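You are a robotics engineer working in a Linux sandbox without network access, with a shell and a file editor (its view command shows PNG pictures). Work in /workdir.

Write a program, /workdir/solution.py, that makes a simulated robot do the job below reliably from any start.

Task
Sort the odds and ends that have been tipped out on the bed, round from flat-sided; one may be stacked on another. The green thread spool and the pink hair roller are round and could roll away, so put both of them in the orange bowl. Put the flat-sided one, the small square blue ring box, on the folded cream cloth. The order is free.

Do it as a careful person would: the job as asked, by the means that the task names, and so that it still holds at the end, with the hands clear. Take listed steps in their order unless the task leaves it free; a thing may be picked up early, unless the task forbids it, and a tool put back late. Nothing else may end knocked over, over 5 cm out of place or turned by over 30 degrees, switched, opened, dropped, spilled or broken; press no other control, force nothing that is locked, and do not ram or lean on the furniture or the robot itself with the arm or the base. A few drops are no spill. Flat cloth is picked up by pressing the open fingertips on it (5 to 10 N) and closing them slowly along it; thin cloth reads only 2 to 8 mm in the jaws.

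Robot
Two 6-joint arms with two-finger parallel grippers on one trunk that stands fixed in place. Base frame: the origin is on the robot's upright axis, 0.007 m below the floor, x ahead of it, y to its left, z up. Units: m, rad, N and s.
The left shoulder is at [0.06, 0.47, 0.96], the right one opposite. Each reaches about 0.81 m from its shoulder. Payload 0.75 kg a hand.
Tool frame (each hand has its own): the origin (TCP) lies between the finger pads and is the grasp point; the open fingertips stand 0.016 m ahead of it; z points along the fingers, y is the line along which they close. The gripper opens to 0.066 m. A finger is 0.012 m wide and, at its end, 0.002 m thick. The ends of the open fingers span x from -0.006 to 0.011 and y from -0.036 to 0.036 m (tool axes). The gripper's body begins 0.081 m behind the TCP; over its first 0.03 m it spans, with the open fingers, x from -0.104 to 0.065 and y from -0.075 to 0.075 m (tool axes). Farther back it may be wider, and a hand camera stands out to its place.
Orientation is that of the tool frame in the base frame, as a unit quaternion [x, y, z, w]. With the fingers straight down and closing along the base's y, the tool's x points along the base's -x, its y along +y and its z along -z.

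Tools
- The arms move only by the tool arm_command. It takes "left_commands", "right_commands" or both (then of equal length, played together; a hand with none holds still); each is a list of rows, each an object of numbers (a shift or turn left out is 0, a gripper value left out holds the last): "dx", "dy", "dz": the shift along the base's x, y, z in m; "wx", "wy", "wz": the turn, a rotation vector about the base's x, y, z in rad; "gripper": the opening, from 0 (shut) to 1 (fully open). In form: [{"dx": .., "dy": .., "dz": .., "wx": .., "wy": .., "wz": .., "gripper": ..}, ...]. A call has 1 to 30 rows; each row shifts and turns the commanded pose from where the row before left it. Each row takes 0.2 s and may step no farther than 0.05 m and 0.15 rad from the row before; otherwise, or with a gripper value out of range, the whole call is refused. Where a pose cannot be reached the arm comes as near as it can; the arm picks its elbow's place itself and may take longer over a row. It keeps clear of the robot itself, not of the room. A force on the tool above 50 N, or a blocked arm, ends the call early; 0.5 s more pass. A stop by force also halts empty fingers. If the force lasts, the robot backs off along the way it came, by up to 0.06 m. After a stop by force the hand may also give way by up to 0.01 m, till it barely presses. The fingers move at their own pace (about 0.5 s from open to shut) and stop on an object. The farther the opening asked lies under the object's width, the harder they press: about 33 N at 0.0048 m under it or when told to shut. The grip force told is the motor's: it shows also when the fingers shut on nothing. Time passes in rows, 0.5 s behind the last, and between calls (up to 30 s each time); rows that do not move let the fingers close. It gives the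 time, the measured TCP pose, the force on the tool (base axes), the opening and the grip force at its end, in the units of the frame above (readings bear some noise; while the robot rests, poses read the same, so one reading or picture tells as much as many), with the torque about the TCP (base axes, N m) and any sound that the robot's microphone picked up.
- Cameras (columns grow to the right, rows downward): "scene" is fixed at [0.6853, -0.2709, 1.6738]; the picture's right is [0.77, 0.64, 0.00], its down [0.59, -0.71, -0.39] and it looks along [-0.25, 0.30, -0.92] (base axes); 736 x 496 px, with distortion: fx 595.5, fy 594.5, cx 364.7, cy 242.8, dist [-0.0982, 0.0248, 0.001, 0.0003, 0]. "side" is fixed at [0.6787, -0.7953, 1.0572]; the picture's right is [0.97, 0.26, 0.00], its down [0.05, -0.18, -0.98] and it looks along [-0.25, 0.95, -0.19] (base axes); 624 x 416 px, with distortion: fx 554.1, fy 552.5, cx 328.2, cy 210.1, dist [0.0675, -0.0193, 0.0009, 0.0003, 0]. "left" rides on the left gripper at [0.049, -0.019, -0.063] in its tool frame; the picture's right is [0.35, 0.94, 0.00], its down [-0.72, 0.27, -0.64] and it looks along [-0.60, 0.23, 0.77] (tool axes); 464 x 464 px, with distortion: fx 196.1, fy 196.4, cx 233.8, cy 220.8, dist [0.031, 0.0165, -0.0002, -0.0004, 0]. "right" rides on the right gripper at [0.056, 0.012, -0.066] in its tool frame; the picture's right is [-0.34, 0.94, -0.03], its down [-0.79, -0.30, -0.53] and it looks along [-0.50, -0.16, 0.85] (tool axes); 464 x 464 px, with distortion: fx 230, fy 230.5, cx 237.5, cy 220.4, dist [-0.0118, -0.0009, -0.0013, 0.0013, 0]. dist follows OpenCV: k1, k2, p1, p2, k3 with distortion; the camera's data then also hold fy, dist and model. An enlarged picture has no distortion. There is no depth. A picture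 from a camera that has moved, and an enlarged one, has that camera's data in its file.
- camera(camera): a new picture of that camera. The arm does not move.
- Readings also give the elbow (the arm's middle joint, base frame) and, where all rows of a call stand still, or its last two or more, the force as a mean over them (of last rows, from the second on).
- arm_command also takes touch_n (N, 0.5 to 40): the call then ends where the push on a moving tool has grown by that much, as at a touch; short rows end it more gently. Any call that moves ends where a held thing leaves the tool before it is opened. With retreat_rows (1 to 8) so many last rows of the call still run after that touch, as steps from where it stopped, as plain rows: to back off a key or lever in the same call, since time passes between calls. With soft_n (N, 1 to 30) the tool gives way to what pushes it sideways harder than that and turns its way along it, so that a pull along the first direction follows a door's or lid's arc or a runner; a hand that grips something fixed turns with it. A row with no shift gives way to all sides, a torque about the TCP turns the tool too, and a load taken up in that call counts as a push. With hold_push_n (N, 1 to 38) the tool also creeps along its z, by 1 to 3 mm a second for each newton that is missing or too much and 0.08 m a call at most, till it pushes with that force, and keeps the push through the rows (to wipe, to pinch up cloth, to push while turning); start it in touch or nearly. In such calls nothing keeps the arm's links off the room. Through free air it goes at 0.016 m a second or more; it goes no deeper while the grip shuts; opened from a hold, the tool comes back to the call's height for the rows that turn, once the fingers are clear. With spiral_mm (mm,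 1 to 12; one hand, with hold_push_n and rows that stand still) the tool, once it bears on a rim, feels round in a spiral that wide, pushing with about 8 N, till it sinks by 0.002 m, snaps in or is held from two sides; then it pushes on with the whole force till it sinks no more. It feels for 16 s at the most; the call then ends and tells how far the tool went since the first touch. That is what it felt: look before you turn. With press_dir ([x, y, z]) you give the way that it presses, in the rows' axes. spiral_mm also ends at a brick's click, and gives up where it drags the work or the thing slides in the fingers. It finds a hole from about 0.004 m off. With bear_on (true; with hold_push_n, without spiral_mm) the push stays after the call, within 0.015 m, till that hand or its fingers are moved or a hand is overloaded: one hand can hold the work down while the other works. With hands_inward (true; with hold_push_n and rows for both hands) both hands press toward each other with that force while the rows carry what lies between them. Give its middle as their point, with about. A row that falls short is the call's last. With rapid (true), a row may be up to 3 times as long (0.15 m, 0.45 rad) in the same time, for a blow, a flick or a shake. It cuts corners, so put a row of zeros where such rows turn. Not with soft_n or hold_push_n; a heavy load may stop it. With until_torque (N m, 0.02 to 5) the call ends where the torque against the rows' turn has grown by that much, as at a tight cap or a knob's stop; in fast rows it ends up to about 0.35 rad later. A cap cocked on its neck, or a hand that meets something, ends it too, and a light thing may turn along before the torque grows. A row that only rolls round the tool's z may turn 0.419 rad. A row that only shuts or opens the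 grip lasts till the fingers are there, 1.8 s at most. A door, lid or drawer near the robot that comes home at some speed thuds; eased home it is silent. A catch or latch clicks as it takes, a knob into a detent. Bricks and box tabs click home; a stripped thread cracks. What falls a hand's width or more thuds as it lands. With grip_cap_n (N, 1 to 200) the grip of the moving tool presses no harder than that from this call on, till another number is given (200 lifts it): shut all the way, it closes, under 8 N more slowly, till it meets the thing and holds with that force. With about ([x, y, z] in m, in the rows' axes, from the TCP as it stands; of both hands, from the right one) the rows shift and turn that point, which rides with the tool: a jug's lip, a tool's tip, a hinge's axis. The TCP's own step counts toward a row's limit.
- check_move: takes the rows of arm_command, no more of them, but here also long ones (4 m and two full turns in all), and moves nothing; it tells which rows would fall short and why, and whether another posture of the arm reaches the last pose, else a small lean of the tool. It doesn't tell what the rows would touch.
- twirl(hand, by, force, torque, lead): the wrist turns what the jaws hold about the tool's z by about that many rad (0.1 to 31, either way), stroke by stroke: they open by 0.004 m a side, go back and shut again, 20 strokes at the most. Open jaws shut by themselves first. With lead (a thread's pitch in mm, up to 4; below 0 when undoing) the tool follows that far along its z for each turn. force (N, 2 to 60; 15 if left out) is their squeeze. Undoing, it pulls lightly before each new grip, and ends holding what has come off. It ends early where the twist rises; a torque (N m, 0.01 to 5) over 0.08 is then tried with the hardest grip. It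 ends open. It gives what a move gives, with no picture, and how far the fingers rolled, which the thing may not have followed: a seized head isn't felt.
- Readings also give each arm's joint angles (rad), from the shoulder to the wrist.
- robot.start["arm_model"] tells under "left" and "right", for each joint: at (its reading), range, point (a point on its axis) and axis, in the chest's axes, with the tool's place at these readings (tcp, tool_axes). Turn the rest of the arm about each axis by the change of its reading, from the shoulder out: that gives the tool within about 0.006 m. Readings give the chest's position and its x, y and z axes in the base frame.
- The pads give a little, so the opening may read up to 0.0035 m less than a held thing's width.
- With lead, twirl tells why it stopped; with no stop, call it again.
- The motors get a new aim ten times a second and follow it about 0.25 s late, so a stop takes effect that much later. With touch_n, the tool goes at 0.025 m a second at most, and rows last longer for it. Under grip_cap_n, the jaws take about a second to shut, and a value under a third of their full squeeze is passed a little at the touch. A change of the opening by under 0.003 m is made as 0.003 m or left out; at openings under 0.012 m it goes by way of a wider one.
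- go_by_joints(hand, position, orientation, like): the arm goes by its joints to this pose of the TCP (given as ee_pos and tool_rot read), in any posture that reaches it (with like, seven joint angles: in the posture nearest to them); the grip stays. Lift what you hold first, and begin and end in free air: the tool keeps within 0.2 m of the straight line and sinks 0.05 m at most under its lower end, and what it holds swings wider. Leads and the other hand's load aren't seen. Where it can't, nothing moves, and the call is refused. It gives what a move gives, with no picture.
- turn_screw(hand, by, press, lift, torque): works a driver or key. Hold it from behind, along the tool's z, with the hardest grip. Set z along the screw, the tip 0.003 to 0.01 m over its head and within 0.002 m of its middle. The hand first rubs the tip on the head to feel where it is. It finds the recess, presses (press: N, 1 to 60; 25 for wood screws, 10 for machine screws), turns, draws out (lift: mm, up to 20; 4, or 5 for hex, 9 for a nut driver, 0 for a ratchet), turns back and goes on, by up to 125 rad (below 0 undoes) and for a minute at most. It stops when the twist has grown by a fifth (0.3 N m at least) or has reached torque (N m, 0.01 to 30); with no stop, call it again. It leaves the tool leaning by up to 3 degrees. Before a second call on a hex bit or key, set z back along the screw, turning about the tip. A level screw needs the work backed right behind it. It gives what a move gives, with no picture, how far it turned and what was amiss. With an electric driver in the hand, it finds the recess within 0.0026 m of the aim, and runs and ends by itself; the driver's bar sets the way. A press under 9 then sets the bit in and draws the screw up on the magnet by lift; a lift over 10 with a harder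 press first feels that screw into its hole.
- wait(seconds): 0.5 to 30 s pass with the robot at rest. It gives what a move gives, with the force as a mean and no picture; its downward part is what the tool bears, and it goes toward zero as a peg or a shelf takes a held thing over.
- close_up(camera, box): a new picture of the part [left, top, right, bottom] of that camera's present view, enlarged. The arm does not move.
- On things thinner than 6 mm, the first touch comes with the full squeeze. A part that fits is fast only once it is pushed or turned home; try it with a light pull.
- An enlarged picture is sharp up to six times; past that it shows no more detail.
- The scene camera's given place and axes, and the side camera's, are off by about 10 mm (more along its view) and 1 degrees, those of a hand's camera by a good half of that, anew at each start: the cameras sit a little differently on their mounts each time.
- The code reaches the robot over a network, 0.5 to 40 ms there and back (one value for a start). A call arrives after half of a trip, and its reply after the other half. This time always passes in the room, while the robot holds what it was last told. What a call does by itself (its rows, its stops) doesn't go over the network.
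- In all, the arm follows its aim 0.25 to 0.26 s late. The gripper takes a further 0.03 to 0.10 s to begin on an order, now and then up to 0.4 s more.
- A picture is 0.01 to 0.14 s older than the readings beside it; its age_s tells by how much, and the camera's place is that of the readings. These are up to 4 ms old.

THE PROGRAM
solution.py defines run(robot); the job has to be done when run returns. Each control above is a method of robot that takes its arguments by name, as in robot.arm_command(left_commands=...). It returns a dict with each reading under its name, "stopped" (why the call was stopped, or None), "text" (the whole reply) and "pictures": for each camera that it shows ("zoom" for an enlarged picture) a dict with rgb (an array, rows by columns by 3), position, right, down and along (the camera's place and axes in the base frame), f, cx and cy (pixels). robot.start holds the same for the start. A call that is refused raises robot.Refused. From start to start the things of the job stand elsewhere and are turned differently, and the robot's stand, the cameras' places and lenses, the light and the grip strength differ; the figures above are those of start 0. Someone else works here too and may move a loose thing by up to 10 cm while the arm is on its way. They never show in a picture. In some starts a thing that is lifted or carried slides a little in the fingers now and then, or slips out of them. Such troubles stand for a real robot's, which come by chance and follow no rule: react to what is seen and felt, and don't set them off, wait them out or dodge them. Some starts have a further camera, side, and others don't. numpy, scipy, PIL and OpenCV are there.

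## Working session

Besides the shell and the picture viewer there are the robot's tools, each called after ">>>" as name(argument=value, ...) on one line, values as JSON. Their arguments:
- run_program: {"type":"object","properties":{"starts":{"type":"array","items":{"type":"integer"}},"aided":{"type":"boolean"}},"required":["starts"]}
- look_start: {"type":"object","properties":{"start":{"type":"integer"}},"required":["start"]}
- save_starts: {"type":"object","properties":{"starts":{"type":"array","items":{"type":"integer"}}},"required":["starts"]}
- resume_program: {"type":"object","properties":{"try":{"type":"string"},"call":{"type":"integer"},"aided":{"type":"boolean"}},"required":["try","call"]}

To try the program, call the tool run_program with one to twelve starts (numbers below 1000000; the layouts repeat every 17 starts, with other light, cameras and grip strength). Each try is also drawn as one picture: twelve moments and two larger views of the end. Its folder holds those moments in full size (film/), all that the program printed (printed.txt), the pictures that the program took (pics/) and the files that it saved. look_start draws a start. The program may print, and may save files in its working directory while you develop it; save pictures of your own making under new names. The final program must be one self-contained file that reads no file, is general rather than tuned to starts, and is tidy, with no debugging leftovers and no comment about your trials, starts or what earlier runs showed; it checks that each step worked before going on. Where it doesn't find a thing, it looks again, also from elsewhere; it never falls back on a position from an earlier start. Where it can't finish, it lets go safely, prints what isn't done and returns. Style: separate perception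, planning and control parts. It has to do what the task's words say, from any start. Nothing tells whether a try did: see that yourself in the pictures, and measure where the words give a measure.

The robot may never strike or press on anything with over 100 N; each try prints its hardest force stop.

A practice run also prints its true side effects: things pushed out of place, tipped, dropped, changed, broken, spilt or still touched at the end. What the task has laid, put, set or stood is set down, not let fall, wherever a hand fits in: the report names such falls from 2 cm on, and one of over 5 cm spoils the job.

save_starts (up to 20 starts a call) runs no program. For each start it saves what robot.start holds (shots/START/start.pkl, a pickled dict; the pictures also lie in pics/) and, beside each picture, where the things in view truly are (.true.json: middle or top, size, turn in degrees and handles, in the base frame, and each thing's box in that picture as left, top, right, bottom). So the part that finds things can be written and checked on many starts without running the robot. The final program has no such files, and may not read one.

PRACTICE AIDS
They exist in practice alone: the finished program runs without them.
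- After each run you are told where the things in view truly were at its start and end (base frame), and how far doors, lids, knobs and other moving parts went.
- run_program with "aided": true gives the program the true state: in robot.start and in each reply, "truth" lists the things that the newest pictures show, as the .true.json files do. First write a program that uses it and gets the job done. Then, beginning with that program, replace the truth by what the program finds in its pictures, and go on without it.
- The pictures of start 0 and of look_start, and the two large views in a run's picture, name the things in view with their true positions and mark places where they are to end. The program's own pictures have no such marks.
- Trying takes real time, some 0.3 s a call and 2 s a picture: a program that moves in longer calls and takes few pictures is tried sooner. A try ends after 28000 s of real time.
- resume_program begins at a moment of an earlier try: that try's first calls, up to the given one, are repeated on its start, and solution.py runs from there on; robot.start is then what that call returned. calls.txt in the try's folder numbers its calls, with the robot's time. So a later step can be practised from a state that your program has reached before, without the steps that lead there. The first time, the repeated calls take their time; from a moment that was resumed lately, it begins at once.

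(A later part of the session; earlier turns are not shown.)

```bash
cd /workdir && sed -n 1,330p dev/p2_perception.py
```

```text
# ======================================================================================
# Perception
# ======================================================================================

PLAUSIBLE = 0.4    # the quality of a fit that confirms a thing where it is expected,
LIKELY = 0.5       # that shows it somewhere else,
SURE = 0.62        # and that ends the search for a better one
LEAST_SHOWN = 0.3  # the share of an outline that has to be in view


def ramp(value, zero, one):
    return np.clip((value - zero) / (one - zero), 0, 1)


# How strongly a pixel has each colour, from its redness log(R/G), its yellowness log(G/B) and its
# log brightness, each relative to the bedding's.
COLOURS = {
    "orange": lambda r, y, b: ramp(r, 0.15, 0.45) * ramp(y, -0.03, 0.12),
    "blue": lambda r, y, b: ramp(r + y, -0.06, -0.35) * ramp(y, 0.05, -0.05),
    "green": lambda r, y, b: ramp(y - r, 0.15, 0.4) * ramp(r, 0.03, -0.12) * ramp(y, -0.03, 0.1),
    "cream": lambda r, y, b: (ramp(y - 0.5 * r, 0.02, 0.11) * ramp(abs(r - 0.05), 0.2, 0.1)
                              * ramp(y, 0.5, 0.3) * ramp(b, -1.3, -0.9)),
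    "tan": lambda r, y, b: ramp(y, 0.12, 0.33) * ramp(r, 0.02, 0.1) * ramp(r, 0.55, 0.42),
    "pink": lambda r, y, b: 2 * (ramp(r - 0.4 * y, 0.0, 0.18) * ramp(r, 0.4, 0.27) * ramp(y, 0.27, 0.15)
                                 + ramp(r - 2 * y, 0.35, 0.6)),
    "dark": lambda r, y, b: -b,
}
# The same in the orange light inside the bowl; there the brightness is relative to the bowl's.
BOWL_COLOURS = {
    "green": lambda r, y, b: ramp(y - r, 0.15, 0.4) * ramp(r, 0.25, 0.0),
    "cream": lambda r, y, b: ramp(b - r, -0.4, 0.5) * ramp(r, 0.75, 0.5) * ramp(r, -0.15, -0.05),
    "pink": lambda r, y, b: (ramp(b - r, -0.5, 0.4) * ramp(y, 0.35, 0.2) * ramp(r, -0.1, 0.0)
                             + ramp(r - 2 * y, 0.6, 0.9)),
    "tan": lambda r, y, b: 0 * r,
}


def sample(image, px):
    return cv2.remap(image, px.astype(np.float32), None, cv2.INTER_LINEAR,
                     borderMode=cv2.BORDER_REPLICATE)


def stated_pose(data):
    axes = np.array([data["right"], data["down"], data["along"]]).T
    return Pose(np.array(data["position"], float), Rotation.from_matrix(axes).as_matrix())


class Picture:
    """A picture with its lens and colour maps. Its camera sits at `mount` on a `carrier`."""

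    def __init__(self, data, source, carrier, mount=Pose(np.zeros(3), np.eye(3))):
        self.source, self.carrier, self.mount = source, carrier, mount
        self.pose = carrier @ mount
        self.focal = np.array([data["f"], data.get("fy", data["f"])])
        self.middle = np.array([data["cx"], data["cy"]])
        self.dist = np.array(data.get("dist", np.zeros(5)), float)
        self.rgb = cv2.GaussianBlur(np.asarray(data["rgb"], np.float32), (0, 0), 0.7)
        self.size = np.array(self.rgb.shape[1::-1])
        log = np.log(self.rgb + 8)
        self.light = log.mean(2)
        self.chroma = log[..., :2] - log[..., 1:]
        self.chroma -= self._bedding_chroma()
        self.light -= np.percentile(self.light, 75)
        self.maps, self.bowl_mask, self.bowl_light = {}, None, 0.0

    def _bedding_chroma(self):
        lit = (self.light > np.percentile(self.light, 35)) & (self.rgb.max(2) < 250)
        count, red, yellow = np.histogram2d(*self.chroma[lit].T, 60, [(-0.3, 0.3)] * 2)
        count = cv2.GaussianBlur(count, (0, 0), 2)
        peaks = (count == cv2.dilate(count, np.ones((9, 9)))) & (count >= 0.15 * count.max())
        best = np.array(np.unravel_index(count.argmax(), count.shape))
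        # Where the cream cloth fills the view, the bedding is the less yellow peak beside it.
        paler = [peak for peak in np.argwhere(peaks) if length(best - peak - [6, 16]) < 8]
        i, j = paler[0] if paler else best
        return np.float32([red[i], yellow[j]]) + 0.005

    def colour(self, name):
        if name not in self.maps:
            self.maps[name] = COLOURS[name](self.chroma[..., 0], self.chroma[..., 1], self.light)
            if self.bowl_mask is not None and name in BOWL_COLOURS:
                mask = self.bowl_mask
                self.maps[name][mask] = BOWL_COLOURS[name](*self.chroma[mask].T, self.light[mask] - self.bowl_light)
        return self.maps[name]

    def parting(self, inside, outside):
        """A map that falls across an edge from the one colour to the other, or to the background."""
        if not outside or inside == "dark":
            return self.colour(inside)
        if (inside, outside) not in self.maps:
            self.maps[inside, outside] = self.colour(inside) - self.colour(outside)
        return self.maps[inside, outside]

    def mark_bowl(self, points):
        """Note which pixels the bowl takes up, given points on it."""
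        def hull(px):
            blank = np.zeros(self.light.shape, np.uint8)
            return cv2.fillConvexPoly(blank, cv2.convexHull(px.astype(np.int32)), 1) > 0

        orange = hull(self.project(points)) & (self.colour("orange") > 0.5)
        if orange.any():
            mask = hull(np.argwhere(orange)[:, ::-1])
            self.maps, self.bowl_mask, self.bowl_light = {}, mask, np.percentile(self.light[orange], 35)

    def pose_with(self, error):
        return (self.carrier + error) @ self.mount

    def project(self, points):
        v = (points - self.pose.p) @ self.pose.R
        x, y = np.moveaxis(np.clip(v[..., :2] / np.maximum(v[..., 2:], 1e-3), -20, 20), -1, 0)
        k1, k2, p1, p2, k3 = self.dist
        r2 = np.minimum(x * x + y * y, 3.0)
        gain = 1 + r2 * (k1 + r2 * (k2 + r2 * k3))
        bent = np.stack([x * gain + 2 * p1 * x * y + p2 * (r2 + 2 * x * x),
                         y * gain + 2 * p2 * x * y + p1 * (r2 + 2 * y * y)], -1)
        return bent * self.focal + self.middle

    def ray(self, pixel):
        bent = (pixel - self.middle) / self.focal
        x, y = cv2.undistortPoints(bent.reshape(1, 1, 2), np.eye(3), self.dist)[0, 0]
        return unit(self.pose.R @ [x, y, 1.0])

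    def frames(self, points, border=4):
        px = self.project(points)
        return ((px > border) & (px < self.size - 1 - border)).all(-1)

    def pixels_per_metre(self, point):
        return self.focal[0] / max((point - self.pose.p) @ self.pose.R[:, 2], 0.03)


class Outline:
    """The outline of one convex part in a picture."""

    def __init__(self, picture, colour, points):
        px = picture.project(points)
        order = cv2.convexHull(px.astype(np.float32), returnPoints=False)[:, 0]
        order = np.r_[order, order[0]]
        self.colour, self.px, self.points = colour, px[order], points[order]
        sides = np.diff(self.px, axis=0)
        self.normals = unit(sides[:, ::-1] * [1, -1])
        self.arc = np.r_[0, np.cumsum(np.clip(length(sides), 1e-6, 500))]

    def covers(self, px, margin=0.0):
        return (px @ self.normals.T - (self.px[:-1] * self.normals).sum(1)).max(1) < margin

    def spread(self, spacing):
        """Evenly spaced points (in space) on the outline and their outward ways in the picture."""
        count = max(8, int(self.arc[-1] / spacing))
        at = (np.arange(count) + 0.5) * self.arc[-1] / count
        points = np.stack([np.interp(at, self.arc, c) for c in self.points.T], 1)
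        return points, self.normals[np.searchsorted(self.arc, at) - 1]


def outlines(picture, thing, pose):
    """The outlines of a thing's parts, the nearest first. The first part carries the others."""
    eye = pose.inverse() @ picture.pose.p
    ranked = [(0.0, *thing.parts[0])]
    for colour, points in thing.parts[1:]:
        outward = points.mean(0)
        in_front = eye @ outward > (points @ outward).min()
        ranked.append((-length(outward) if in_front else length(outward), colour, points))
    ranked.sort(key=lambda part: part[0])
    return [Outline(picture, colour, pose @ points) for _, colour, points in ranked]


def find_edges(picture, px, normals, inner, outer, reach):
    """Offset and strength of the best edge, from colour inner to outer, along each normal."""
    step, pad = max(0.7, reach / 8), 5
    offsets = np.arange(-8 - pad, 9 + pad) * step
    lines = px[:, None] + offsets[:, None] * normals[:, None]
    aside = (normals[:, ::-1] * [1, -1])[:, None] * max(1, step)

    def profile(image, rows=slice(None)):
        return sum(sample(image, lines[rows] + k * aside[rows]) for k in (-1, 0, 1)) / 3

    def fall(values, k):
        return values[:, pad - k:pad - k + 17] - values[:, pad + k:pad + k + 17]

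    rgb = profile(picture.rgb)
    contrast = length(fall(rgb, 1)) / (rgb.mean((1, 2))[:, None] + 30)
    agreement = np.full(contrast.shape, 0.5)
    for inside, outside in set(zip(inner, outer)):
        if inside != outside:
            rows = (inner == inside) & (outer == outside)
            signal = profile(picture.parting(inside, outside), rows)
            drop = np.mean([fall(signal, k) for k in range(2, pad + 1)], 0)
            agreement[rows] = np.clip(0.2 + 1.8 * drop, 0, 1)
    offsets, rows = offsets[pad:-pad], np.arange(len(px))[:, None]
    strength = agreement * contrast / (contrast + 0.1)
    best = (strength * np.exp(-0.5 * (offsets / reach) ** 2))[:, 1:-1].argmax(1) + 1
    for _ in range(2):
        best = np.clip(best + contrast[rows, best[:, None] + [-1, 0, 1]].argmax(1) - 1, 1, 15)
    before, at, after = contrast[rows, best[:, None] + [-1, 0, 1]].T
    fine = np.clip(0.5 * (after - before) / np.maximum(2 * at - before - after, 1e-6), -0.5, 0.5)
    return offsets[best] + fine * step, strength[rows[:, 0], best]


def edge_support(strength, miss, tolerance):
    return np.minimum(strength / 0.4, 1) * np.exp(-0.5 * (miss / tolerance) ** 2)


def fit_mount(picture, opening):
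    """Where a hand camera truly sits in the tool frame, from the fingers' outlines in its picture.

    Returns the quality of the fit and the mount.
    """
    points, ways = [], []
    for side in (1, -1):
        bends = (FINGER_OUTLINE + Y * opening / 2) * [1, side, 1]
        for a, b, count in zip(bends, bends[1:], (16, 4, 16)):
            points.append(np.linspace(a, b, count + 2)[1:-1])
            ways.append(np.tile(side * (a - b) / 100, (count, 1)))
    points, ways = np.vstack(points), np.vstack(ways)

    def seen(change, shifts=0.0):
        tool = picture.pose @ (picture.mount + change).inverse()
        px, on = (picture.project(tool @ (points + way - shifts)) for way in (0.0, ways))
        return px, unit((on - px)[..., ::-1] * [1, -1])

    span = np.arange(-0.024, 0.0241, 0.0015)
    shifts = corners(span[4:-4], span[4:-4], span) @ picture.mount.R.T
    px, normals = seen(np.zeros(6), shifts[:, None])
    light = np.maximum(picture.light, -1.05)
    score = np.clip(sample(light, px + 4 * normals) - sample(light, px - 4 * normals), -0.2, 0.35).mean(1)
    colours = np.full(len(points), "dark"), np.full(len(points), "")
    prior, fits = 1e4 * np.eye(6), []
    for _ in range(10):
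        change = np.r_[shifts[score.argmax()], 0, 0, 0]
        score[length(shifts - change[:3]) < 0.004] = -1
        for reach in (8, 6, 4, 3, 2):
            px, normals = seen(change)
            offset, strength = find_edges(picture, px, normals, *colours, reach)
            J = np.stack([((seen(change + 1e-5 * e)[0] - px) * normals).sum(1) / 1e-5 for e in np.eye(6)], 1)
            weighted = J.T * strength ** 2 / (1 + (2 * offset / reach) ** 2) ** 2
            change = change + np.linalg.solve(weighted @ J + prior, weighted @ offset - prior @ change)
        fits.append((edge_support(strength, offset, 0.7).mean(), picture.mount + change))
    return max(fits, key=lambda fit: fit[0])


@dataclass
class Sighting:
    """A model's fit to a picture, at the model's own size."""
    pose: Pose = None
    information: np.ndarray = None
    quality: float = 0.0


def best_of(sightings):
    return max(sightings, key=lambda sighting: sighting.quality, default=Sighting())


class Finder:
    """Looks for one thing in one picture."""

    def __init__(self, picture, thing, hiders, allowed):
        self.picture, self.thing, self.hiders, self.allowed = picture, thing, hiders, allowed

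    def visible(self, points):
        seen = self.picture.frames(points)
        for solid in self.hiders:
            seen &= ~solid.hides(points, self.picture.pose.p)
        return seen

    def contour(self, pose, count=200):
        """Points on the model's edges, their outward ways, and the colours within and without."""
        parts = outlines(self.picture, self.thing, pose)
        spacing = max(2.0, sum(part.arc[-1] for part in parts) / count)
        pieces = []
        for k, part in enumerate(parts):
            points, normals = part.spread(spacing)
            px = self.picture.project(points)
            free = np.ones(len(px), bool)
            for nearer in parts[:k]:
                free &= ~nearer.covers(px, 0.5)
            outer = np.full(len(px), "", object)
            for farther in parts[:k:-1]:
                outer[farther.covers(px + 1.5 * normals)] = farther.colour
            inner = np.full(len(px), part.colour, object)
            pieces.append([column[free] for column in (points, normals, inner, outer)])
        return [np.concatenate(column) for column in zip(*pieces)]

    def shown(self, pose):
        return self.visible(self.contour(pose)[0]).mean()

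    def fit(self, guess):
        """Draw the model from a guess onto the picture's edges."""
        picture, thing, pose = self.picture, self.thing, guess
        tilt = 0.25 if thing.is_small else 0.1
        prior = np.diag(np.array([0.04, 0.04, 0.02, tilt, tilt, 0.3]) ** -2.0)
        reaches = (5, 4, 3, 2, 1.5, 1, 1) if thing.is_small else (14, 10, 8, 6, 4, 3, 3)
        for millimetres in reaches:
            contour = self.contour(pose)
            seen = self.visible(contour[0])
            if seen.sum() < 10 or seen.mean() < 0.8 * LEAST_SHOWN:
                return Sighting()
            points, normals, inner, outer = (column[seen] for column in contour)
            px = picture.project(points)
            reach = max(2.0, millimetres / 1000 * picture.pixels_per_metre(pose.p))
            offset, strength = find_edges(picture, px, normals, inner, outer, reach)
            moved = picture.project(points[:, None] + 1e-5 * np.eye(3)) - px[:, None]
            slope = (moved * normals[:, None]).sum(2) / 1e-5
            J = np.c_[slope, np.cross(points - pose.p, slope)]
            miss, pull, trust = offset, prior @ (pose - guess), 2 * strength / reach
            for spread in (1.0, 0.6, 0.4):
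                weighted = J.T * (trust / (1 + (miss / (spread * reach)) ** 2)) ** 2
                change = np.linalg.solve(weighted @ J + prior, weighted @ offset - pull)
                miss = offset - J @ change
            pose = pose + change
        if not self.allowed(pose):
            return Sighting()
        support = np.average(edge_support(strength, miss, reach / 2), weights=np.where(inner == outer, 0.3, 1))
        within = (px - 1.5 * reach * normals)[None]
        tint = sum(ramp(sample(picture.colour(name), within), 0.1, 0.5) for name in set(inner) - {"dark"})
        tint = np.minimum(tint, 1)[0][inner != "dark"].mean() if np.ndim(tint) else 0.0
        quality = support * min(1.0, 0.3 + tint) * min(1.0, 0.7 + 0.5 * seen.mean())
        return Sighting(pose, weighted @ J / (2 * thing.vagueness) ** 2, quality)

    def sweep(self, guess, reach):
        """Shift a guess over the bed to where its edges part the colours best: score and pose."""
        picture = self.picture
        points, normals, inner, outer = self.contour(guess, count=80)
        step = 0.002 if self.thing.is_small else 0.005
        span = np.arange(-(reach // step), reach // step + 1) * step
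        shifts = corners(span, span, [0.0])
        across = normals * max(1.0, step * picture.pixels_per_metre(guess.p))
        score = np.zeros(len(shifts))
        for inside, outside in set(zip(inner, outer)):
            if inside != outside:
                rows = (inner == inside) & (outer == outside)
                px, parting = picture.project(points[rows] + shifts[:, None]), picture.parting(inside, outside)
                framed = ((px > 0) & (px < picture.size)).all(-1)
```

```bash
cd /workdir && sed -n 331,640p dev/p2_perception.py
```

```text
                for way in (0.8 * across[rows], 2 * across[rows]):
                    drop = sample(parting, px - way) - sample(parting, px + way)
                    score += (np.clip(drop, -0.2, 0.5) * framed).sum(1)
        return score.max() / np.sum(inner != outer), guess.shifted(shifts[score.argmax()])

    def polish(self, best, twins=True):
        """Try the look-alike poses of a fit and poses close by."""
        def merit(sighting):
            upright = sighting.pose is not None and sighting.pose.R[2, 2] > 0.7
            return sighting.quality + 0.12 * upright + 0.025 * (sighting is best)

        if best.quality > 0.15 and twins:
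            best = max([best] + [self.fit(Pose(best.pose.p, best.pose.R @ R)) for R in self.thing.twins], key=merit)
        for jolt in np.random.default_rng(0).normal(size=(8, 6)) * np.repeat([0.0025, 0.12], 3):
            if self.thing.is_small and 0.15 < best.quality < 0.75:
                best = max(best, self.fit(best.pose + jolt), key=merit)
        return best

    def near(self, expected, reach, twins=False):
        """The thing at or near the pose where it is expected."""
        eye = self.picture.pose.p
        guess = Pose(eye + (expected.p - eye) / self.thing.scale, expected.R)
        direct, swept = self.fit(guess), self.fit(self.sweep(guess, reach)[1])
        best = swept if swept.quality > direct.quality + 0.025 else direct
        return self.polish(best, twins or best.quality < SURE)

    def at_spot(self, spot, levels):
        """The thing in any stance on the line of sight to a spot, resting on one of the levels."""
        eye, guesses = self.picture.pose.p, []
        for level in levels:
            for R in self.thing.stances:
                height = level + np.abs(self.thing.skin @ R[2]).max()
                middle = eye + (spot - eye) * (height - eye[2]) / (spot[2] - eye[2])
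                guesses.append(self.sweep(Pose(middle, R), 0.02 + 0.2 * self.thing.size[0]))
        guesses.sort(key=lambda guess: -guess[0])
        return self.polish(best_of(self.fit(pose) for _, pose in guesses[:6]))

    def spots(self, level, count):
        """The places over the bed where the thing's colours stand out most."""
        cell, picture = 0.003, self.picture
        xs, ys = np.meshgrid(np.arange(0.15, 0.95, cell), np.arange(-0.8, 0.8, cell))
        grid = np.dstack([xs, ys, np.full(xs.shape, level + self.thing.size[1] / 2)])
        names = {colour for colour, _ in self.thing.parts[:2]} - {"dark", "tan"} or {"tan"}
        tint = np.minimum(sum(picture.colour(name) for name in names), 1.2) * ramp(picture.light, -2.2, -1.6)
        from_above = unit(grid - picture.pose.p)[..., 2] < -0.4
        plan = sample(tint, picture.project(grid)) * (picture.frames(grid, 0) & from_above)
        plan = cv2.morphologyEx(plan, cv2.MORPH_OPEN, np.ones((3, 3)))
        sigma = 0.3 * self.thing.size[0] / cell
        response = cv2.GaussianBlur(plan, (0, 0), sigma) - 1.3 * cv2.GaussianBlur(plan, (0, 0), 2.5 * sigma)
        spots = []
        while len(spots) < count and response.max() > 0.05:
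            spot = grid[np.unravel_index(response.argmax(), response.shape)]
            response[length(grid - spot) < 0.015 + 0.5 * self.thing.size[0]] = 0
            if self.visible(spot + ring(self.thing.size[0] / 2, count=8)).any():
                spots.append(spot)
        return spots


class World:
    """What is known of the things, and of the errors of the scene camera and of the arms."""

    ARM_SPREAD = np.repeat([0.008, 0.06], 3)
    SCENE_SPREAD = np.repeat([0.012, 0.015], 3)
    SIZE_SPREAD = 0.03

    def __init__(self):
        self.bowl, self.cloth, self.box = make_bowl(), make_cloth(), make_box()
        self.spool, self.roller, self.cork = make_spool(), make_roller(), make_cork()
        self.things = [self.bowl, self.spool, self.box, self.cloth, self.roller, self.cork]
        self.errors = {source: np.zeros(6) for source in ("scene", *HANDS)}
        self.last_carrier = {}
        spreads = {"scene": self.SCENE_SPREAD, **dict.fromkeys(HANDS, self.ARM_SPREAD),
                   **dict.fromkeys(self.things, np.r_[np.ones(6), self.SIZE_SPREAD])}
        ends = np.cumsum([len(spread) for spread in spreads.values()])
        self.index = {key: np.arange(end - len(spreads[key]), end) for key, end in zip(spreads, ends)}
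        self.covariance = np.diag(np.concatenate(list(spreads.values())) ** 2)

    def others(self, *left_out):
        return [thing for thing in self.things if thing.found and thing not in left_out]

    def level(self, near=None):
        """The height of the bed, from the things that rest on it; None before any is seen."""
        feet = np.array([thing.pose.p - UP * thing.size[1] / 2
                         for thing in (self.bowl, self.cloth, self.box, self.cork) if thing.pose is not None])
        if len(feet) == 0:
            return None
        weights = None if near is None else (0.02 + length(feet[:, :2] - near[:2])) ** -2.0
        return np.average(feet[:, 2], weights=weights)

    def top(self):
        """The height up to which things may stand on the bed."""
        if self.level() is None:
            return -np.inf
        return max([self.level() + 0.09] + [thing.surface()[:, 2].max() for thing in self.others()])

    def spread(self, key):
        return np.sqrt(np.diag(self.covariance)[self.index[key]])

    def begin(self, picture):
        """Allow for what may have changed since the last picture: an arm's error goes with its posture."""
        for thing in self.things:
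            rows = self.index[thing][:6]
            self.covariance[rows, rows] += np.repeat([0.0004, 0.007], 3) ** 2
        if picture.source in HANDS:
            way = picture.carrier - self.last_carrier.get(picture.source, picture.carrier)
            self.last_carrier[picture.source] = picture.carrier
            travel = 0.1 + length(way[:3]) / 0.3 + length(way[3:]) / 1.0
            renewed = np.minimum(np.repeat([0.55, 0.35], 3) * travel, np.repeat([0.7, 0.45], 3))
            rows = self.index[picture.source]
            self._fade(rows, np.sqrt(1 - renewed ** 2), renewed * self.ARM_SPREAD)
            self.errors[picture.source] *= np.sqrt(1 - renewed ** 2)

    def _fade(self, rows, kept, added):
        self.covariance[rows] *= kept[:, None]
        self.covariance[:, rows] *= kept
        self.covariance[rows, rows] += added ** 2

    def relocate(self, thing, pose):
        tilt = 0.15 if thing.is_small else 0.08
        thing.pose = pose
        self._fade(self.index[thing][:6], np.zeros(6), np.array([0.04, 0.04, 0.03, tilt, tilt, 0.2]))

    def absorb(self, thing, picture, sighting):
        """Merge a sighting, and tell if it counts. A good one that does not agree means a moved thing."""
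        if sighting.quality < PLAUSIBLE:
            return False
        if thing.pose is None or not self._update(thing, picture, sighting, gate=20):
            if sighting.quality < LIKELY:
                return False
            self.relocate(thing, sighting.pose)
            self._update(thing, picture, sighting, gate=np.inf)
        thing.found = True
        return True

    def _update(self, thing, picture, sighting, gate):
        sight = sighting.pose.p - picture.pose.p
        noise = np.linalg.inv(sighting.information + 0.1 * np.eye(6))
        noise += np.diag(np.repeat([0.0003 + 0.0006 * length(sight), 0.025], 3) * thing.vagueness) ** 2
        noise[:3, :3] += np.outer(sight, sight) * (0.01 * thing.vagueness) ** 2

        def miss(change):
            camera = picture.pose_with(self.errors[picture.source] + change[:6])
            relative = camera.inverse() @ (thing.pose + change[6:])
            expected = picture.pose @ Pose(relative.p / (thing.scale + change[12]), relative.R)
            seen = sighting.pose
            if thing.is_round:
                seen = Pose(seen.p, swing(expected.R[:, 2], seen.R[:, 2]) @ expected.R)
            return seen - expected

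        rows = np.r_[self.index[picture.source], self.index[thing]]
        change = np.zeros(len(self.covariance))
        for _ in range(3):
            left = miss(change[rows])
            H = np.stack([(left - miss(change[rows] + 1e-6 * e)) / 1e-6 for e in np.eye(13)], 1)
            surprise = left + H @ change[rows]
            cross = self.covariance[:, rows] @ H.T
            weight = np.linalg.inv(H @ cross[rows] + noise)
            change = cross @ weight @ surprise
        if surprise @ weight @ surprise > gate:
            return False
        self.covariance -= cross @ weight @ cross.T
        self.covariance = (self.covariance + self.covariance.T) / 2
        for source in self.errors:
            self.errors[source] += change[self.index[source]]
        for other in self.things:
            if other.pose is not None:
                other.pose = other.pose + change[self.index[other]]
                other.scale += change[self.index[other][6]]
        return True

    def is_home(self, thing, home):
        """Whether the thing is in the bowl, or wholly on the cloth."""
        if not (thing.found and home.found):
            return False
        x, y, z = np.abs(home.pose.inverse() @ thing.pose.p) / home.scale
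        if home is self.bowl:
            return np.hypot(x, y) < 0.06 and z < 0.06
        return x < 0.045 and y < 0.05 and z < 0.06


class Eyes:
    """Takes the pictures and keeps the world up to date with them."""

    def __init__(self, robot, world, arms):
        self.robot, self.world, self.arms = robot, world, arms
        self.stated_mounts, self.mounts = {}, {}
        self.mount_fits = {hand: [] for hand in HANDS}

    def _finder(self, picture, thing, allowed=None):
        world = self.world
        picture.pose = picture.pose_with(world.errors[picture.source])
        hiders = [solid.at(other.pose) for other in world.others(thing) for solid in other.solids]
        for arm in self.arms.values():
            if picture.source == arm.hand:
                tool = picture.carrier + world.errors[arm.hand]
                hiders += [solid.at(tool) for solid in finger_solids(arm.opening)]
                if arm.load not in (None, thing):
                    hiders += [solid.at(tool @ arm.grip) for solid in arm.load.solids]
            elif picture.source == "scene":
                hiders += arm.solids()
        level = world.level()

        def on_the_bed(pose):
            resting = level is None or -0.05 < pose.p[2] - level - thing.size[1] / 2 < 0.09
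            return resting and (thing.is_small or pose.R[2, 2] > 0.95)

        return Finder(picture, thing, hiders, allowed or on_the_bed)

    def _scene_picture(self, data):
        return Picture(data, "scene", stated_pose(data))

    def _close_up(self, whole, spot, taken):
        """An enlarged picture round a spot, one of those taken if the spot is well within it."""
        for picture in taken:
            if picture.frames(spot, 0.05 * picture.pixels_per_metre(spot)):
                return picture
        half = 0.08 * whole.pixels_per_metre(spot)
        middle = np.clip(whole.project(spot), half, whole.size - half)
        box = np.r_[middle - half, middle + half].astype(int).tolist()
        data = self.robot.close_up(camera="scene", box=box)["pictures"]["zoom"]
        taken.append(self._mark_bowl(self._scene_picture(data)))
        return taken[-1]

    def _seek(self, thing, whole, enlarge, keenly):
        """Look for a thing where it was and, if keenly, wherever else its colours show.

        Tells if it was seen; None if its place is out of sight.
        """
        world, tries = self.world, []
        if thing.pose is not None and self._finder(whole, thing).shown(thing.pose) > LEAST_SHOWN:
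            picture = enlarge(thing.pose.p)
            doubt = length(world.spread(whole.source)[3:]) * length(thing.pose.p - whole.pose.p)
            reach = 0.12 if keenly and not thing.is_small else min(0.02 + 1.5 * doubt, 0.08)
            tries.append((self._finder(picture, thing).near(thing.pose, reach, twins=keenly), picture))
        elif thing.found:
            return None
        from_afar = whole.source == "scene"
        if keenly and (thing.is_small or from_afar or not thing.found):
            levels = self._levels(thing, from_afar)
            for spot in self._finder(whole, thing).spots(levels[0], 8 if thing.grip else 3):
                if not any(sighting.quality > SURE for sighting, _ in tries):
                    picture = enlarge(spot)
                    tries.append((self._finder(picture, thing).at_spot(spot, levels), picture))
        sighting, picture = max(tries, key=lambda t: t[0].quality, default=(Sighting(), None))
        return world.absorb(thing, picture, sighting)

    def _levels(self, thing, from_afar):
        """The heights on which a thing may rest."""
        bed = self.world.level(thing.pose and thing.pose.p)
        if bed is None:
            return self.arms["right"].model.shoulder[2] - np.array([0.25, 0.4, 0.1])
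        return [bed, bed + self.world.box.size[1]] if thing.is_round and thing.grip and not from_afar else [bed]

    def _mark_bowl(self, picture):
        if self.world.bowl.found:
            picture.pose = picture.pose_with(self.world.errors[picture.source])
            picture.mark_bowl(self.world.bowl.surface())
        return picture

    def survey(self):
        """Find every thing that is not in a hand anew with the scene camera."""
        whole = self._scene_picture(self.robot.camera(camera="scene")["pictures"]["scene"])
        self.world.begin(whole)
        taken = []
        for thing in self.world.things:
            def enlarge(spot):
                return self._close_up(whole, spot, taken) if thing.is_small else whole

            held = any(arm.load is thing for arm in self.arms.values())
            if not held and self._seek(thing, whole, enlarge, keenly=True) is False:
                thing.found = False
            if thing is self.world.bowl:
                self._mark_bowl(whole)

    def calibrate(self, arm):
        """Fit the hand camera's mount to one more picture. Tells if two good fits agree."""
        data = self.robot.camera(camera=arm.hand)["pictures"][arm.hand]
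        stated = self.stated_mounts.setdefault(arm.hand, arm.read.inverse() @ stated_pose(data))
        fits = self.mount_fits[arm.hand]
        fits.append(fit_mount(Picture(data, arm.hand, arm.read, stated), arm.opening))
        fits.sort(key=lambda fit: -fit[0])
        quality, self.mounts[arm.hand] = fits[0]
        return quality > 0.8 and any(length(mount.p - fits[0][1].p) < 0.0015 for _, mount in fits[1:])

    def glance(self, arm, wanted):
        """Look with a hand's camera, above all for one thing. Tells if that was seen."""
        data = self.robot.camera(camera=arm.hand)["pictures"][arm.hand]
        carrier = stated_pose(data) @ self.stated_mounts[arm.hand].inverse()
        picture = Picture(data, arm.hand, carrier, self.mounts[arm.hand])
        self.world.begin(picture)
        seen = {}
        for thing in self.world.things:
            if thing is not arm.load and (thing.found or thing is wanted):
                seen[thing] = self._seek(thing, picture, lambda spot: picture, keenly=thing is wanted)
            if thing is self.world.bowl:
                self._mark_bowl(picture)
        if arm.load:
            self._see_grip(arm, picture)
        return seen.get(wanted)

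    def _see_grip(self, arm, picture):
        """Measure how the carried thing sits in the fingers."""
        tool = picture.carrier + self.world.errors[arm.hand]
        finder = self._finder(picture, arm.load, lambda pose: length(pose.p - tool.p) < 0.05)
        sighting = finder.near(tool @ arm.grip, 0.012)
        if sighting.quality > LIKELY:
            eye = picture.pose.p
            arm.grip = tool.inverse() @ Pose(eye + (sighting.pose.p - eye) * arm.load.scale, sighting.pose.R)
```

```bash
cd /workdir && cat dev/p3_planning.py; cat dev/dbg.py
```

```text
# ======================================================================================
# Planning
# ======================================================================================

PITCHES = np.radians(np.arange(-45, 46, 5))  # leans of the hand about its closing line
HOVER = 0.05                                 # the last stop above a grasp
TIP_CLEARANCE = 0.009                        # of the fingertips, over what a thing rests on


class ArmModel:
    """Kinematics of one arm: waist, upper arm from the vertical, elbow bend, and the three of the wrist."""

    def __init__(self, start, hand):
        model = start["arm_model"][hand]
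        chest = Pose(np.array(start["chest position"]), np.array(start["chest axes"]).T)
        self.shoulder, elbow, wrist = chest @ np.array(model["point"])[[1, 3, 5]]
        self.upper, self.fore = length(elbow - self.shoulder), length(wrist - elbow)
        self.hand = length(chest @ np.array(model["tcp"]) - wrist)
        lean = np.arccos((elbow - self.shoulder)[2] / self.upper)
        self.most_lean = lean + model["range"][1][1] - model["at"][1]

    def angles(self, p, R):
        """The joint angles for one tool pose or for many."""
        x, y, z = (p - self.hand * R[..., 2] - self.shoulder).T
        cosine = (x * x + y * y + z * z - self.upper ** 2 - self.fore ** 2) / (2 * self.upper * self.fore)
        bend = np.arccos(np.clip(cosine, -1, 1))
        lean = np.arctan2(np.hypot(x, y), z) - np.arctan2(self.fore * np.sin(bend),
                                                          self.upper + self.fore * np.cos(bend))
        waist = np.arctan2(y, x)
        forearm = Rotation.from_euler("ZY", np.stack([waist, lean + bend], -1)).as_matrix()
        M = np.swapaxes(forearm, -1, -2) @ R
        return np.stack([waist, lean, bend, np.arctan2(M[..., 1, 2], M[..., 0, 2]),
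                         np.arccos(np.clip(M[..., 2, 2], -1, 1)), np.arctan2(M[..., 2, 1], -M[..., 2, 0])], -1)

    def links(self, angles):
        """The frames of the upper arm, the forearm and the tool."""
        waist, lean, bend = angles[:3]
        upper = Pose(self.shoulder, turn(UP * waist) @ turn(Y * lean))
        fore = upper @ Pose(UP * self.upper, turn(Y * bend))
        wrist = fore @ Pose(UP * self.fore, Rotation.from_euler("ZYZ", angles[3:]).as_matrix())
        return upper, fore, wrist.shifted(wrist.R[:, 2] * self.hand)

    def path(self, start, goal, shares):
        """Poses on the way: the TCP goes straight, and the tool turns as evenly moving joints turn it."""
        first, last = (self.angles(pose.p, pose.R) for pose in (start, goal))
        return [Pose(start.p + share * (goal.p - start.p), self.links(first + share * (last - first))[2].R)
                for share in shares]

    def strain(self, p, R):
        """How awkward tool poses are for the arm; infinite where it cannot take them."""
        _, _, bend, twist, pitch, roll = self.angles(p, R).T
        wrist = p - self.hand * R[..., 2] - self.shoulder
        out, up = length(wrist[..., :2]), wrist[..., 2]
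        lean = np.minimum(np.arctan2(out, up), self.most_lean)
        spare = self.fore - np.hypot(out - self.upper * np.sin(lean), up - self.upper * np.cos(lean))
        possible = (spare > 0.004) & (bend < 1.95) & (abs(twist) < 1.4) & (abs(roll) < 2.1)
        possible &= (pitch > 0.25) & (pitch < 2.1)
        cost = 2 * ramp(spare, 0.025, 0.004) ** 2 + 2 * ramp(pitch, 0.55, 0.25) ** 2
        return np.where(possible, cost + 0.25 * roll ** 2 + 0.5 * twist ** 2, np.inf)

    def facing(self, point, pitch=0.0):
        """The hand pointing down over a point, leaning away from the shoulder by pitch."""
        x, y, _ = point - self.shoulder
        return turn(UP * np.arctan2(y, x)) @ turn(Y * (np.pi - pitch))


@dataclass
class Option:
    cost: float = np.inf
    pose: Pose = None


@dataclass
class Site:
    """Where a thing may be set down: points on a surface, with what each of them costs."""
    points: np.ndarray
    costs: np.ndarray
    normal: np.ndarray


def tool_frames(closings, up):
    """Tool orientations (closing line by pitch) that point against `up` at zero pitch."""
    y = np.repeat(closings[:, None], len(PITCHES), 1)
    down = unit(y * (y @ up)[..., None] - up)
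    z = down * np.cos(PITCHES)[:, None] - np.cross(y, down) * np.sin(PITCHES)[:, None]
    return np.stack([np.cross(y, z), y, z], -1)


def way_up(pose):
    """The steepest way out that keeps a thing midway between the fingers."""
    return unit(UP - pose.R[:, 1] * pose.R[2, 1])


def gap(solids, poses, obstacles):
    """How near bodies (tool frame) come to the obstacle points in any of the poses."""
    near = np.vstack([pose.inverse() @ obstacles[length(obstacles - pose.p) < 0.2] for pose in poses])
    return min(solid.distance(near).min(initial=np.inf) for solid in solids)


def crowding(solids, pose, obstacles):
    """What it costs to bring bodies (tool frame) down to a pose past the obstacle points."""
    room = gap(solids, [pose.shifted(rise * way_up(pose)) for rise in (0, 0.015, 0.035, 0.06)], obstacles)
    return np.inf if room < -0.006 else 6 * (max(0.0, 0.015 - room) / 0.012) ** 2


def drop(points, ups):
    """How far points (tool frame) reach below the TCP, for each upward direction (tool frame)."""
    return -(ups @ points.reshape(-1, 3).T).min(-1)


def scraping(ups, heights):
    """What it costs to bring the hand's body near the bed, with the TCP at these heights over it."""
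    room = heights - drop(PALM_CORNERS, ups)
    return np.where(room > 0.015, 6 * ramp(room, 0.035, 0.015) ** 2, np.inf)


def departure(p, R, kept):
    """What it costs to give up the pose that the hand is already heading for."""
    if kept is None:
        return 0.0
    return 2 * np.sqrt(np.maximum(3 - (R * kept.R).sum((-1, -2)), 0)) + 30 * length(p - kept.p)


def cheapest(p, R, costs, surcharge, limit=300):
    """The pose with the least cost plus surcharge; the surcharge is worked out only while it can matter."""
    best = Option()
    for k in np.argsort(costs)[:limit]:
        if costs[k] >= best.cost:
            break
        pose = Pose(p[k], R[k])
        best = min(best, Option(costs[k] + surcharge(pose), pose), key=lambda option: option.cost)
    return best


class Planner:
    """Chooses the poses of one arm."""

    def __init__(self, world, hand, model):
        self.world, self.hand, self.model = world, hand, model

    def strain(self, p, R):
        error = self.world.errors[self.hand]
        return self.model.strain(p - error[:3], turn(-error[3:]) @ R)

    def obstacles(self, thing):
        others = self.world.others(thing, self.world.cloth)
        return np.vstack([np.empty((0, 3))] + [other.surface() for other in others])

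    def viewpoint(self, point, distance):
        """An easy pose from which the hand points at a place, or comes as near to it as it can."""
        inward = unit((self.model.shoulder - point) * [1, 1, 0])
        pitch, short = (a.ravel() for a in np.meshgrid(np.radians(range(0, 36, 5)), np.arange(0, 0.6, 0.02)))
        R = np.array([self.model.facing(point, angle) for angle in pitch])
        p = point - distance * R[..., 2] + (0.02 + short[:, None]) * inward
        k = np.argmin(self.strain(p, R) + 3 * pitch ** 2 + 30 * short)
        return Pose(p[k], R[k])

    def grasps(self, thing, kept=None):
        """The best grasp of a thing for each pitch of the hand."""
        closings, costs, point = self._closings(thing)
        frames = tool_frames(closings, UP)
        opening, floor = clear_opening(thing), thing.surface()[:, 2].min()
        solids, obstacles = hand_solids(opening), self.obstacles(thing)
        options = []
        for k, pitch in enumerate(PITCHES):
            R = frames[:, k]
            p = point - R @ PAD
            raised = np.maximum(floor + TIP_CLEARANCE + drop(fingertips(opening), R[:, 2]) - p[:, 2], 0)
            p[:, 2] += raised
            cost = costs + 3 * pitch ** 2 + (raised / 0.005) ** 2 + scraping(R[:, 2], p[:, 2] - floor)
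            cost += self.strain(p, R) + departure(p, R, kept)
            options.append(cheapest(p, R, cost, lambda pose: crowding(solids, pose, obstacles)))
        return sorted((o for o in options if o.cost < np.inf), key=lambda option: option.cost)

    @staticmethod
    def _closings(thing):
        """The lines along which the fingers may close on a thing, their costs, and the point to take."""
        R, point = thing.pose.R, thing.pose.p
        if thing.is_round:
            lines = ring(1, count=36) @ R.T
            costs = 6 * lines[:, 2] ** 2
            if abs(R[2, 2]) > 0.7:
                point = point + R[:, 2] * np.sign(R[2, 2]) * (thing.scale * thing.size[1] / 2 - 0.018)
        else:
            lines, costs = [], []
            for face, cost in ((0, 0.0), (1, 30.0), (2, 0.0)):  # the clasp sticks out along y
                for skew in corners([0], [-0.14, -0.07, 0, 0.07, 0.14], [-0.14, -0.07, 0, 0.07, 0.14]):
                    line = R @ unit(np.roll(X + skew, face))
                    lines += [line, -line]
                    costs += [cost + 90 * skew @ skew] * 2
            lines, costs = np.array(lines), np.array(costs)
        level = np.abs(lines[:, 2]) < 0.5
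        return lines[level], costs[level], point

    def placement(self, thing, grip, site, kept=None):
        """The best pose in which to set down a thing that sits in the hand as `grip` says."""
        flat = swing(UP, site.normal)
        closings = unit(np.vstack([ring(1, z, 24) for z in (0, 0.1, -0.1)])) @ flat.T
        R = tool_frames(closings, site.normal).reshape(-1, 3, 3)
        normal = site.normal @ R
        upright = normal @ grip.R
        depth = -(normal @ (grip.R @ thing.skin.T)).min(1) * thing.scale
        if thing.is_round:
            lean = np.arccos(np.minimum(np.abs(upright[:, 2]), 1))
            toppling = 1.0 + 100 * (depth - thing.size[0] / 2)
            costs = np.minimum((lean / 0.2) ** 2, toppling)
        else:
            lean = np.arccos(np.minimum(np.abs(upright).max(1), 1))
            costs = (lean / 0.08) ** 2 + 60 * (1 - np.round(upright[:, 2]))
        costs += 3 * np.arccos(-R[:, 2, 2].clip(-1, 1)) ** 2 + 20 * normal[:, 1] ** 2
        height = depth - normal @ grip.p
        costs += scraping(normal, height)
        costs += (np.maximum(drop(fingertips(clear_opening(thing)), normal) + 0.003 - height, 0) / 0.003) ** 2
        offsets = depth[:, None] * site.normal - R @ grip.p
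        p = (offsets[:, None] + site.points).reshape(-1, 3)
        R = np.repeat(R, len(site.points), 0)
        costs = (costs[:, None] + site.costs).ravel() + self.strain(p, R) + departure(p, R, kept)
        solids, obstacles = laden_solids(thing, grip), self.obstacles(thing)
        return cheapest(p, R, costs, lambda pose: crowding(solids, pose, obstacles))

    def carrying_height(self, thing, grip, start, goal):
        """A low height for the TCP at which hand and load pass the things on their way."""
        solids, obstacles = laden_solids(thing, grip), self.obstacles(thing)
        way = self.model.path(start, goal, np.linspace(0, 1, 16))
        height = 0.035 + max(self.world.level(pose.p) + drop(grip @ thing.skin, pose.R[2]) for pose in way)
        height = max(height, goal.p[2] + 0.03)
        while gap(solids, [pose.at_height(height) for pose in way], obstacles) < 0.022:
            height += 0.005
        return height

    def transfer(self, thing, site, kept=None):
        """The grasp with which a thing is best taken and set down on a site."""
        best = Option()
        for grasp in self.grasps(thing, kept):
            if grasp.cost >= best.cost:
                break
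            place = self.placement(thing, seated(thing, grasp.pose), site)
            best = min(best, Option(grasp.cost + place.cost, grasp.pose), key=lambda option: option.cost)
        return best


def clear_opening(thing):
    """The opening at which the fingers pass a thing on both sides."""
    return min(FULL_OPENING, thing.size[0] + 0.02)


def laden_solids(thing, grip):
    return hand_solids(clear_opening(thing)) + [solid.at(grip) for solid in thing.solids]


def seated(thing, tool):
    """A thing's pose in the tool frame once the closing fingers have centred and squared it."""
    grip = tool.inverse() @ thing.pose
    if thing.is_round:
        square = swing(grip.R[:, 2], unit(grip.R[:, 2] * [1, 0, 1]))
    else:
        face = grip.R[:, np.abs(grip.R[1]).argmax()]
        square = swing(face * np.sign(face[1]), Y)
    return Pose((PAD + square @ (grip.p - PAD)) * [1, 0, 1], square @ grip.R)


def room_costs(world, thing, points, *ignored):
    """What it costs to stand a thing on each point, for its nearness to the other things."""
    costs = np.zeros(len(points))
    for other in world.others(thing, *ignored):
        room = length(points[:, None, :2] - other.surface()[:, :2]).min(1) - thing.size[0] / 2
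        costs += 10 * ramp(room, 0.025, 0.0) ** 2
    return costs


def home_site(world, thing, home):
    """The floor of the bowl, or the middle of the cloth."""
    if home is world.bowl:
        spots = np.vstack([ring(0, count=1), ring(0.015, count=6), ring(0.028, count=12)])
        points = home.pose @ (home.scale * (spots - UP * (home.size[1] / 2 - 0.004)))
        more_to_come = any(other is not thing and not world.is_home(other, home)
                           for other in (world.spool, world.roller))
        costs = 50 * (0.028 - length(spots)) if more_to_come else 10 * length(spots)
    else:
        spots = np.vstack([ring(0, count=1), ring(0.014, count=8), ring(0.028, count=12)])
        points = home.pose @ (spots + UP * home.size[1] / 2)
        costs = (length(spots) / 0.02) ** 2
    return Site(points, costs + room_costs(world, thing, points, home), home.pose.R[:, 2])


def former_site(world, thing):
    """The bed at and round the place from which a thing was taken."""
    spots = np.vstack([ring(0, count=1), ring(0.03, count=6), ring(0.07, count=12)])
    return bed_site(world, thing, thing.pose.p + spots, 20 * length(spots))


def relay_site(world, thing, receiver):
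    """Free places on the bed, between bowl and cloth, from where the other arm can take a thing on."""
    ends = world.bowl.foot(), world.cloth.foot()
    aside = unit(np.cross(UP, ends[1] - ends[0]))
    points = np.vstack([np.linspace(*ends, 25) + k * aside for k in (-0.06, -0.03, 0, 0.03)])
    stretch = length(points[:, :2] - receiver.shoulder[:2])
    return bed_site(world, thing, points, (np.maximum(stretch - 0.55, 0) / 0.05) ** 2)


def bed_site(world, thing, points, costs):
    """The best of some places on the bare bed."""
    points = np.array([[*point[:2], world.level(point)] for point in points])
    costs = costs + room_costs(world, thing, points)
    best = np.argsort(costs)[:16]
    return Site(points[best], costs[best], UP)




# ---- development harness (not part of the final program) ----
import pickle as _pk, time as _tm, traceback as _tb
np.set_printoptions(precision=1, suppress=True, linewidth=200)
_S = dict(log=[], truth={}, n=0, t=0.0, fits=[])
_NAMES = {'bowl': 'drip bowl', 'cloth': 'polishing cloth'}
class _Rec:
    def __init__(s, r):
        s.r, s.start, s.Refused = r, r.start, r.Refused; s.keep('start', {}, r.start)
    def keep(s, name, kw, rep):
        for t in rep.get('truth') or []: _S['truth'][t['name']] = t
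        slim = dict(rep); slim['pictures'] = {k: dict(v, rgb=cv2.imencode('.png', np.asarray(v['rgb']))[1]) for k, v in rep.get('pictures', {}).items()}
        _S['log'].append((name, kw, slim)); _S['n'] = len(_S['log']) - 1; _S['t'] = rep.get('time', _S['t']); _S['last'] = rep if 'time' in rep else _S.get('last')
        for v in rep.get('pictures', {}).values(): v['n'] = _S['n']
    def __getattr__(s, name):
        def call(**kw):
            rep = getattr(s.r, name)(**kw); s.keep(name, kw, rep)
            for line in rep['text'].split('\n'):
                if 'sound' in line or 'heard' in line or 'short' in line: _say('   !!', line)
            return rep
        return call
def _say(*a): print(f"[{_S['n']:3d} {_S['t']:5.1f}]", *a)
def _wrap(cls, name, after=None, before=None):
    f = getattr(cls, name)
    def g(*a, **k):
        if before: before(*a, **k)
        t = _tm.process_time(); r = f(*a, **k); _S['dt'] = _tm.process_time() - t
        if after: after(r, *a, **k)
        return r
    setattr(cls, name, g)
def _true(thing):
    t = _S['truth'].get(_NAMES.get(thing.name, thing.name))
    return None if t is None else np.array(t['centre']) + (thing.pose.R[:, 2] * .0076 if thing.name == 'ring box' else 0)
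def _abs(r, w, thing, pic, s):
    if s.pose is not None: _S['fits'].append((pic.n, thing.name, s.quality, pic.project(_S['pts'])))
    if not r: return
    t = _true(thing)
    _say(f"   see {pic.source:5s} {thing.name[-6:]:6s} q{s.quality:.2f} p", _mm(thing.pose.p), 'z', _mm(thing.pose.R[:, 2] / 10), f"s{thing.scale:.2f}", '' if t is None else f"err {_mm(thing.pose.p - t)}", 'MOVED' * _S.pop('moved', 0), 'BAD' * int(t is not None and length(thing.pose.p - t) > (.04 if w.spread('scene')[0] > .0105 else .018)))
def _mm(v): return ','.join(f"{x * 1000:.0f}" for x in v)
_wrap(Picture, '__init__', lambda r, s, d, *a, **k: setattr(s, 'n', d.get('n')))
_wrap(World, 'absorb', _abs, lambda w, thing, pic, s: _S.update(moved=0, pts=s.pose and Finder(pic, thing, [], None).contour(s.pose)[0]))
_wrap(World, 'relocate', lambda *a, **k: _S.update(moved=1))
_wrap(Finder, 'polish', lambda r, f, *a, **k: _S.setdefault('q', []).append(round(float(r.quality), 2)) or _S.update(ls=r))
_wrap(Eyes, '_seek', lambda r, e, thing, *a, **k: (not r and _S['q']) and _say('   MISS', thing.name, _S['q']), lambda *a, **k: _S.update(q=[]))
def _grip(r, e, arm, pic):
    s = _S['ls']
    if s.pose is not None: _S['fits'].append((pic.n, 'held', s.quality, pic.project(Finder(pic, arm.load, [], None).contour(s.pose)[0])))
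    _say('   grip', f"q{s.quality:.2f}", _mm(arm.grip.p), _mm(arm.grip.R[:, 2] / 10), 'was', _mm(_S['g'].p), _mm(_S['g'].R[:, 2] / 10))
_wrap(Eyes, '_see_grip', _grip, lambda e, arm, pic: _S.update(g=arm.grip))
_wrap(Eyes, 'glance', lambda r, e, arm, *a, **k: _say('  glance', arm.hand[0], _mm(e.world.errors[arm.hand] * np.repeat([1, .0573], 3)), f"cpu {_S['dt']:.1f}"))
_wrap(Eyes, 'survey', lambda r, e, *a, **k: _say('SURVEY', e.world.errors['scene'] * np.repeat([1000, 57.3], 3), f"cpu {_S['dt']:.1f}"))
_wrap(Eyes, 'calibrate', lambda r, e, arm: _say('  cal', arm.hand, r, [(round(float(q), 2), m.p * 1000) for q, m in e.mount_fits[arm.hand]]))
_wrap(Arm, 'move', lambda r, arm, goal, *a, **k: _say('  move', arm.hand[0], _mm(goal.p), 'short', _mm(r), 'Fz', _S['last'][arm.hand + '_ft_force'][2], 'trim', _mm(arm.trim[:3]), 'o', arm.opening))
_wrap(Arm, 'set_opening', lambda r, arm, o, *a, **k: _say('  jaws', o, arm.opening, _S['last'][arm.hand + '_finger_force']))
def _tr(r, pl, thing, *a, **k):
    _say('  plan', pl.hand, thing.name, round(float(r.cost), 1), '' if r.pose is None else f"tilt {np.degrees(np.arccos(-r.pose.R[2, 2])):.0f} q {np.degrees(pl.model.angles(r.pose.p, r.pose.R)).round()}", f"cpu {_S['dt']:.1f}")
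_wrap(Planner, 'transfer', _tr)
for _n in ('pick', 'put', 'search', 'inspect'):
    _wrap(Job, _n, None, lambda j, *a, _n=_n, **k: _say(_n.upper(), *[getattr(x, 'name', getattr(x, 'hand', '')) for x in a]))
_wrap(Arm, 'touch_down', lambda r, arm, place, *a: _say('TOUCHED', r, _mm(arm.pose.p - place.p)), lambda arm, place, *a: _say('TOUCH', f"tilt {np.degrees(np.arccos(-place.R[2, 2])):.0f} axis", (place @ arm.grip).R[:, 2] * 100))
_run = run
def run(robot):
    try: _run(_Rec(robot))
    except Exception: _tb.print_exc(); print(_tb.format_exc())
    finally: _pk.dump((_S['log'], _S['fits']), open('log.pkl', 'wb'))
    print('\n' * 3 + ' ' * 2500)
```

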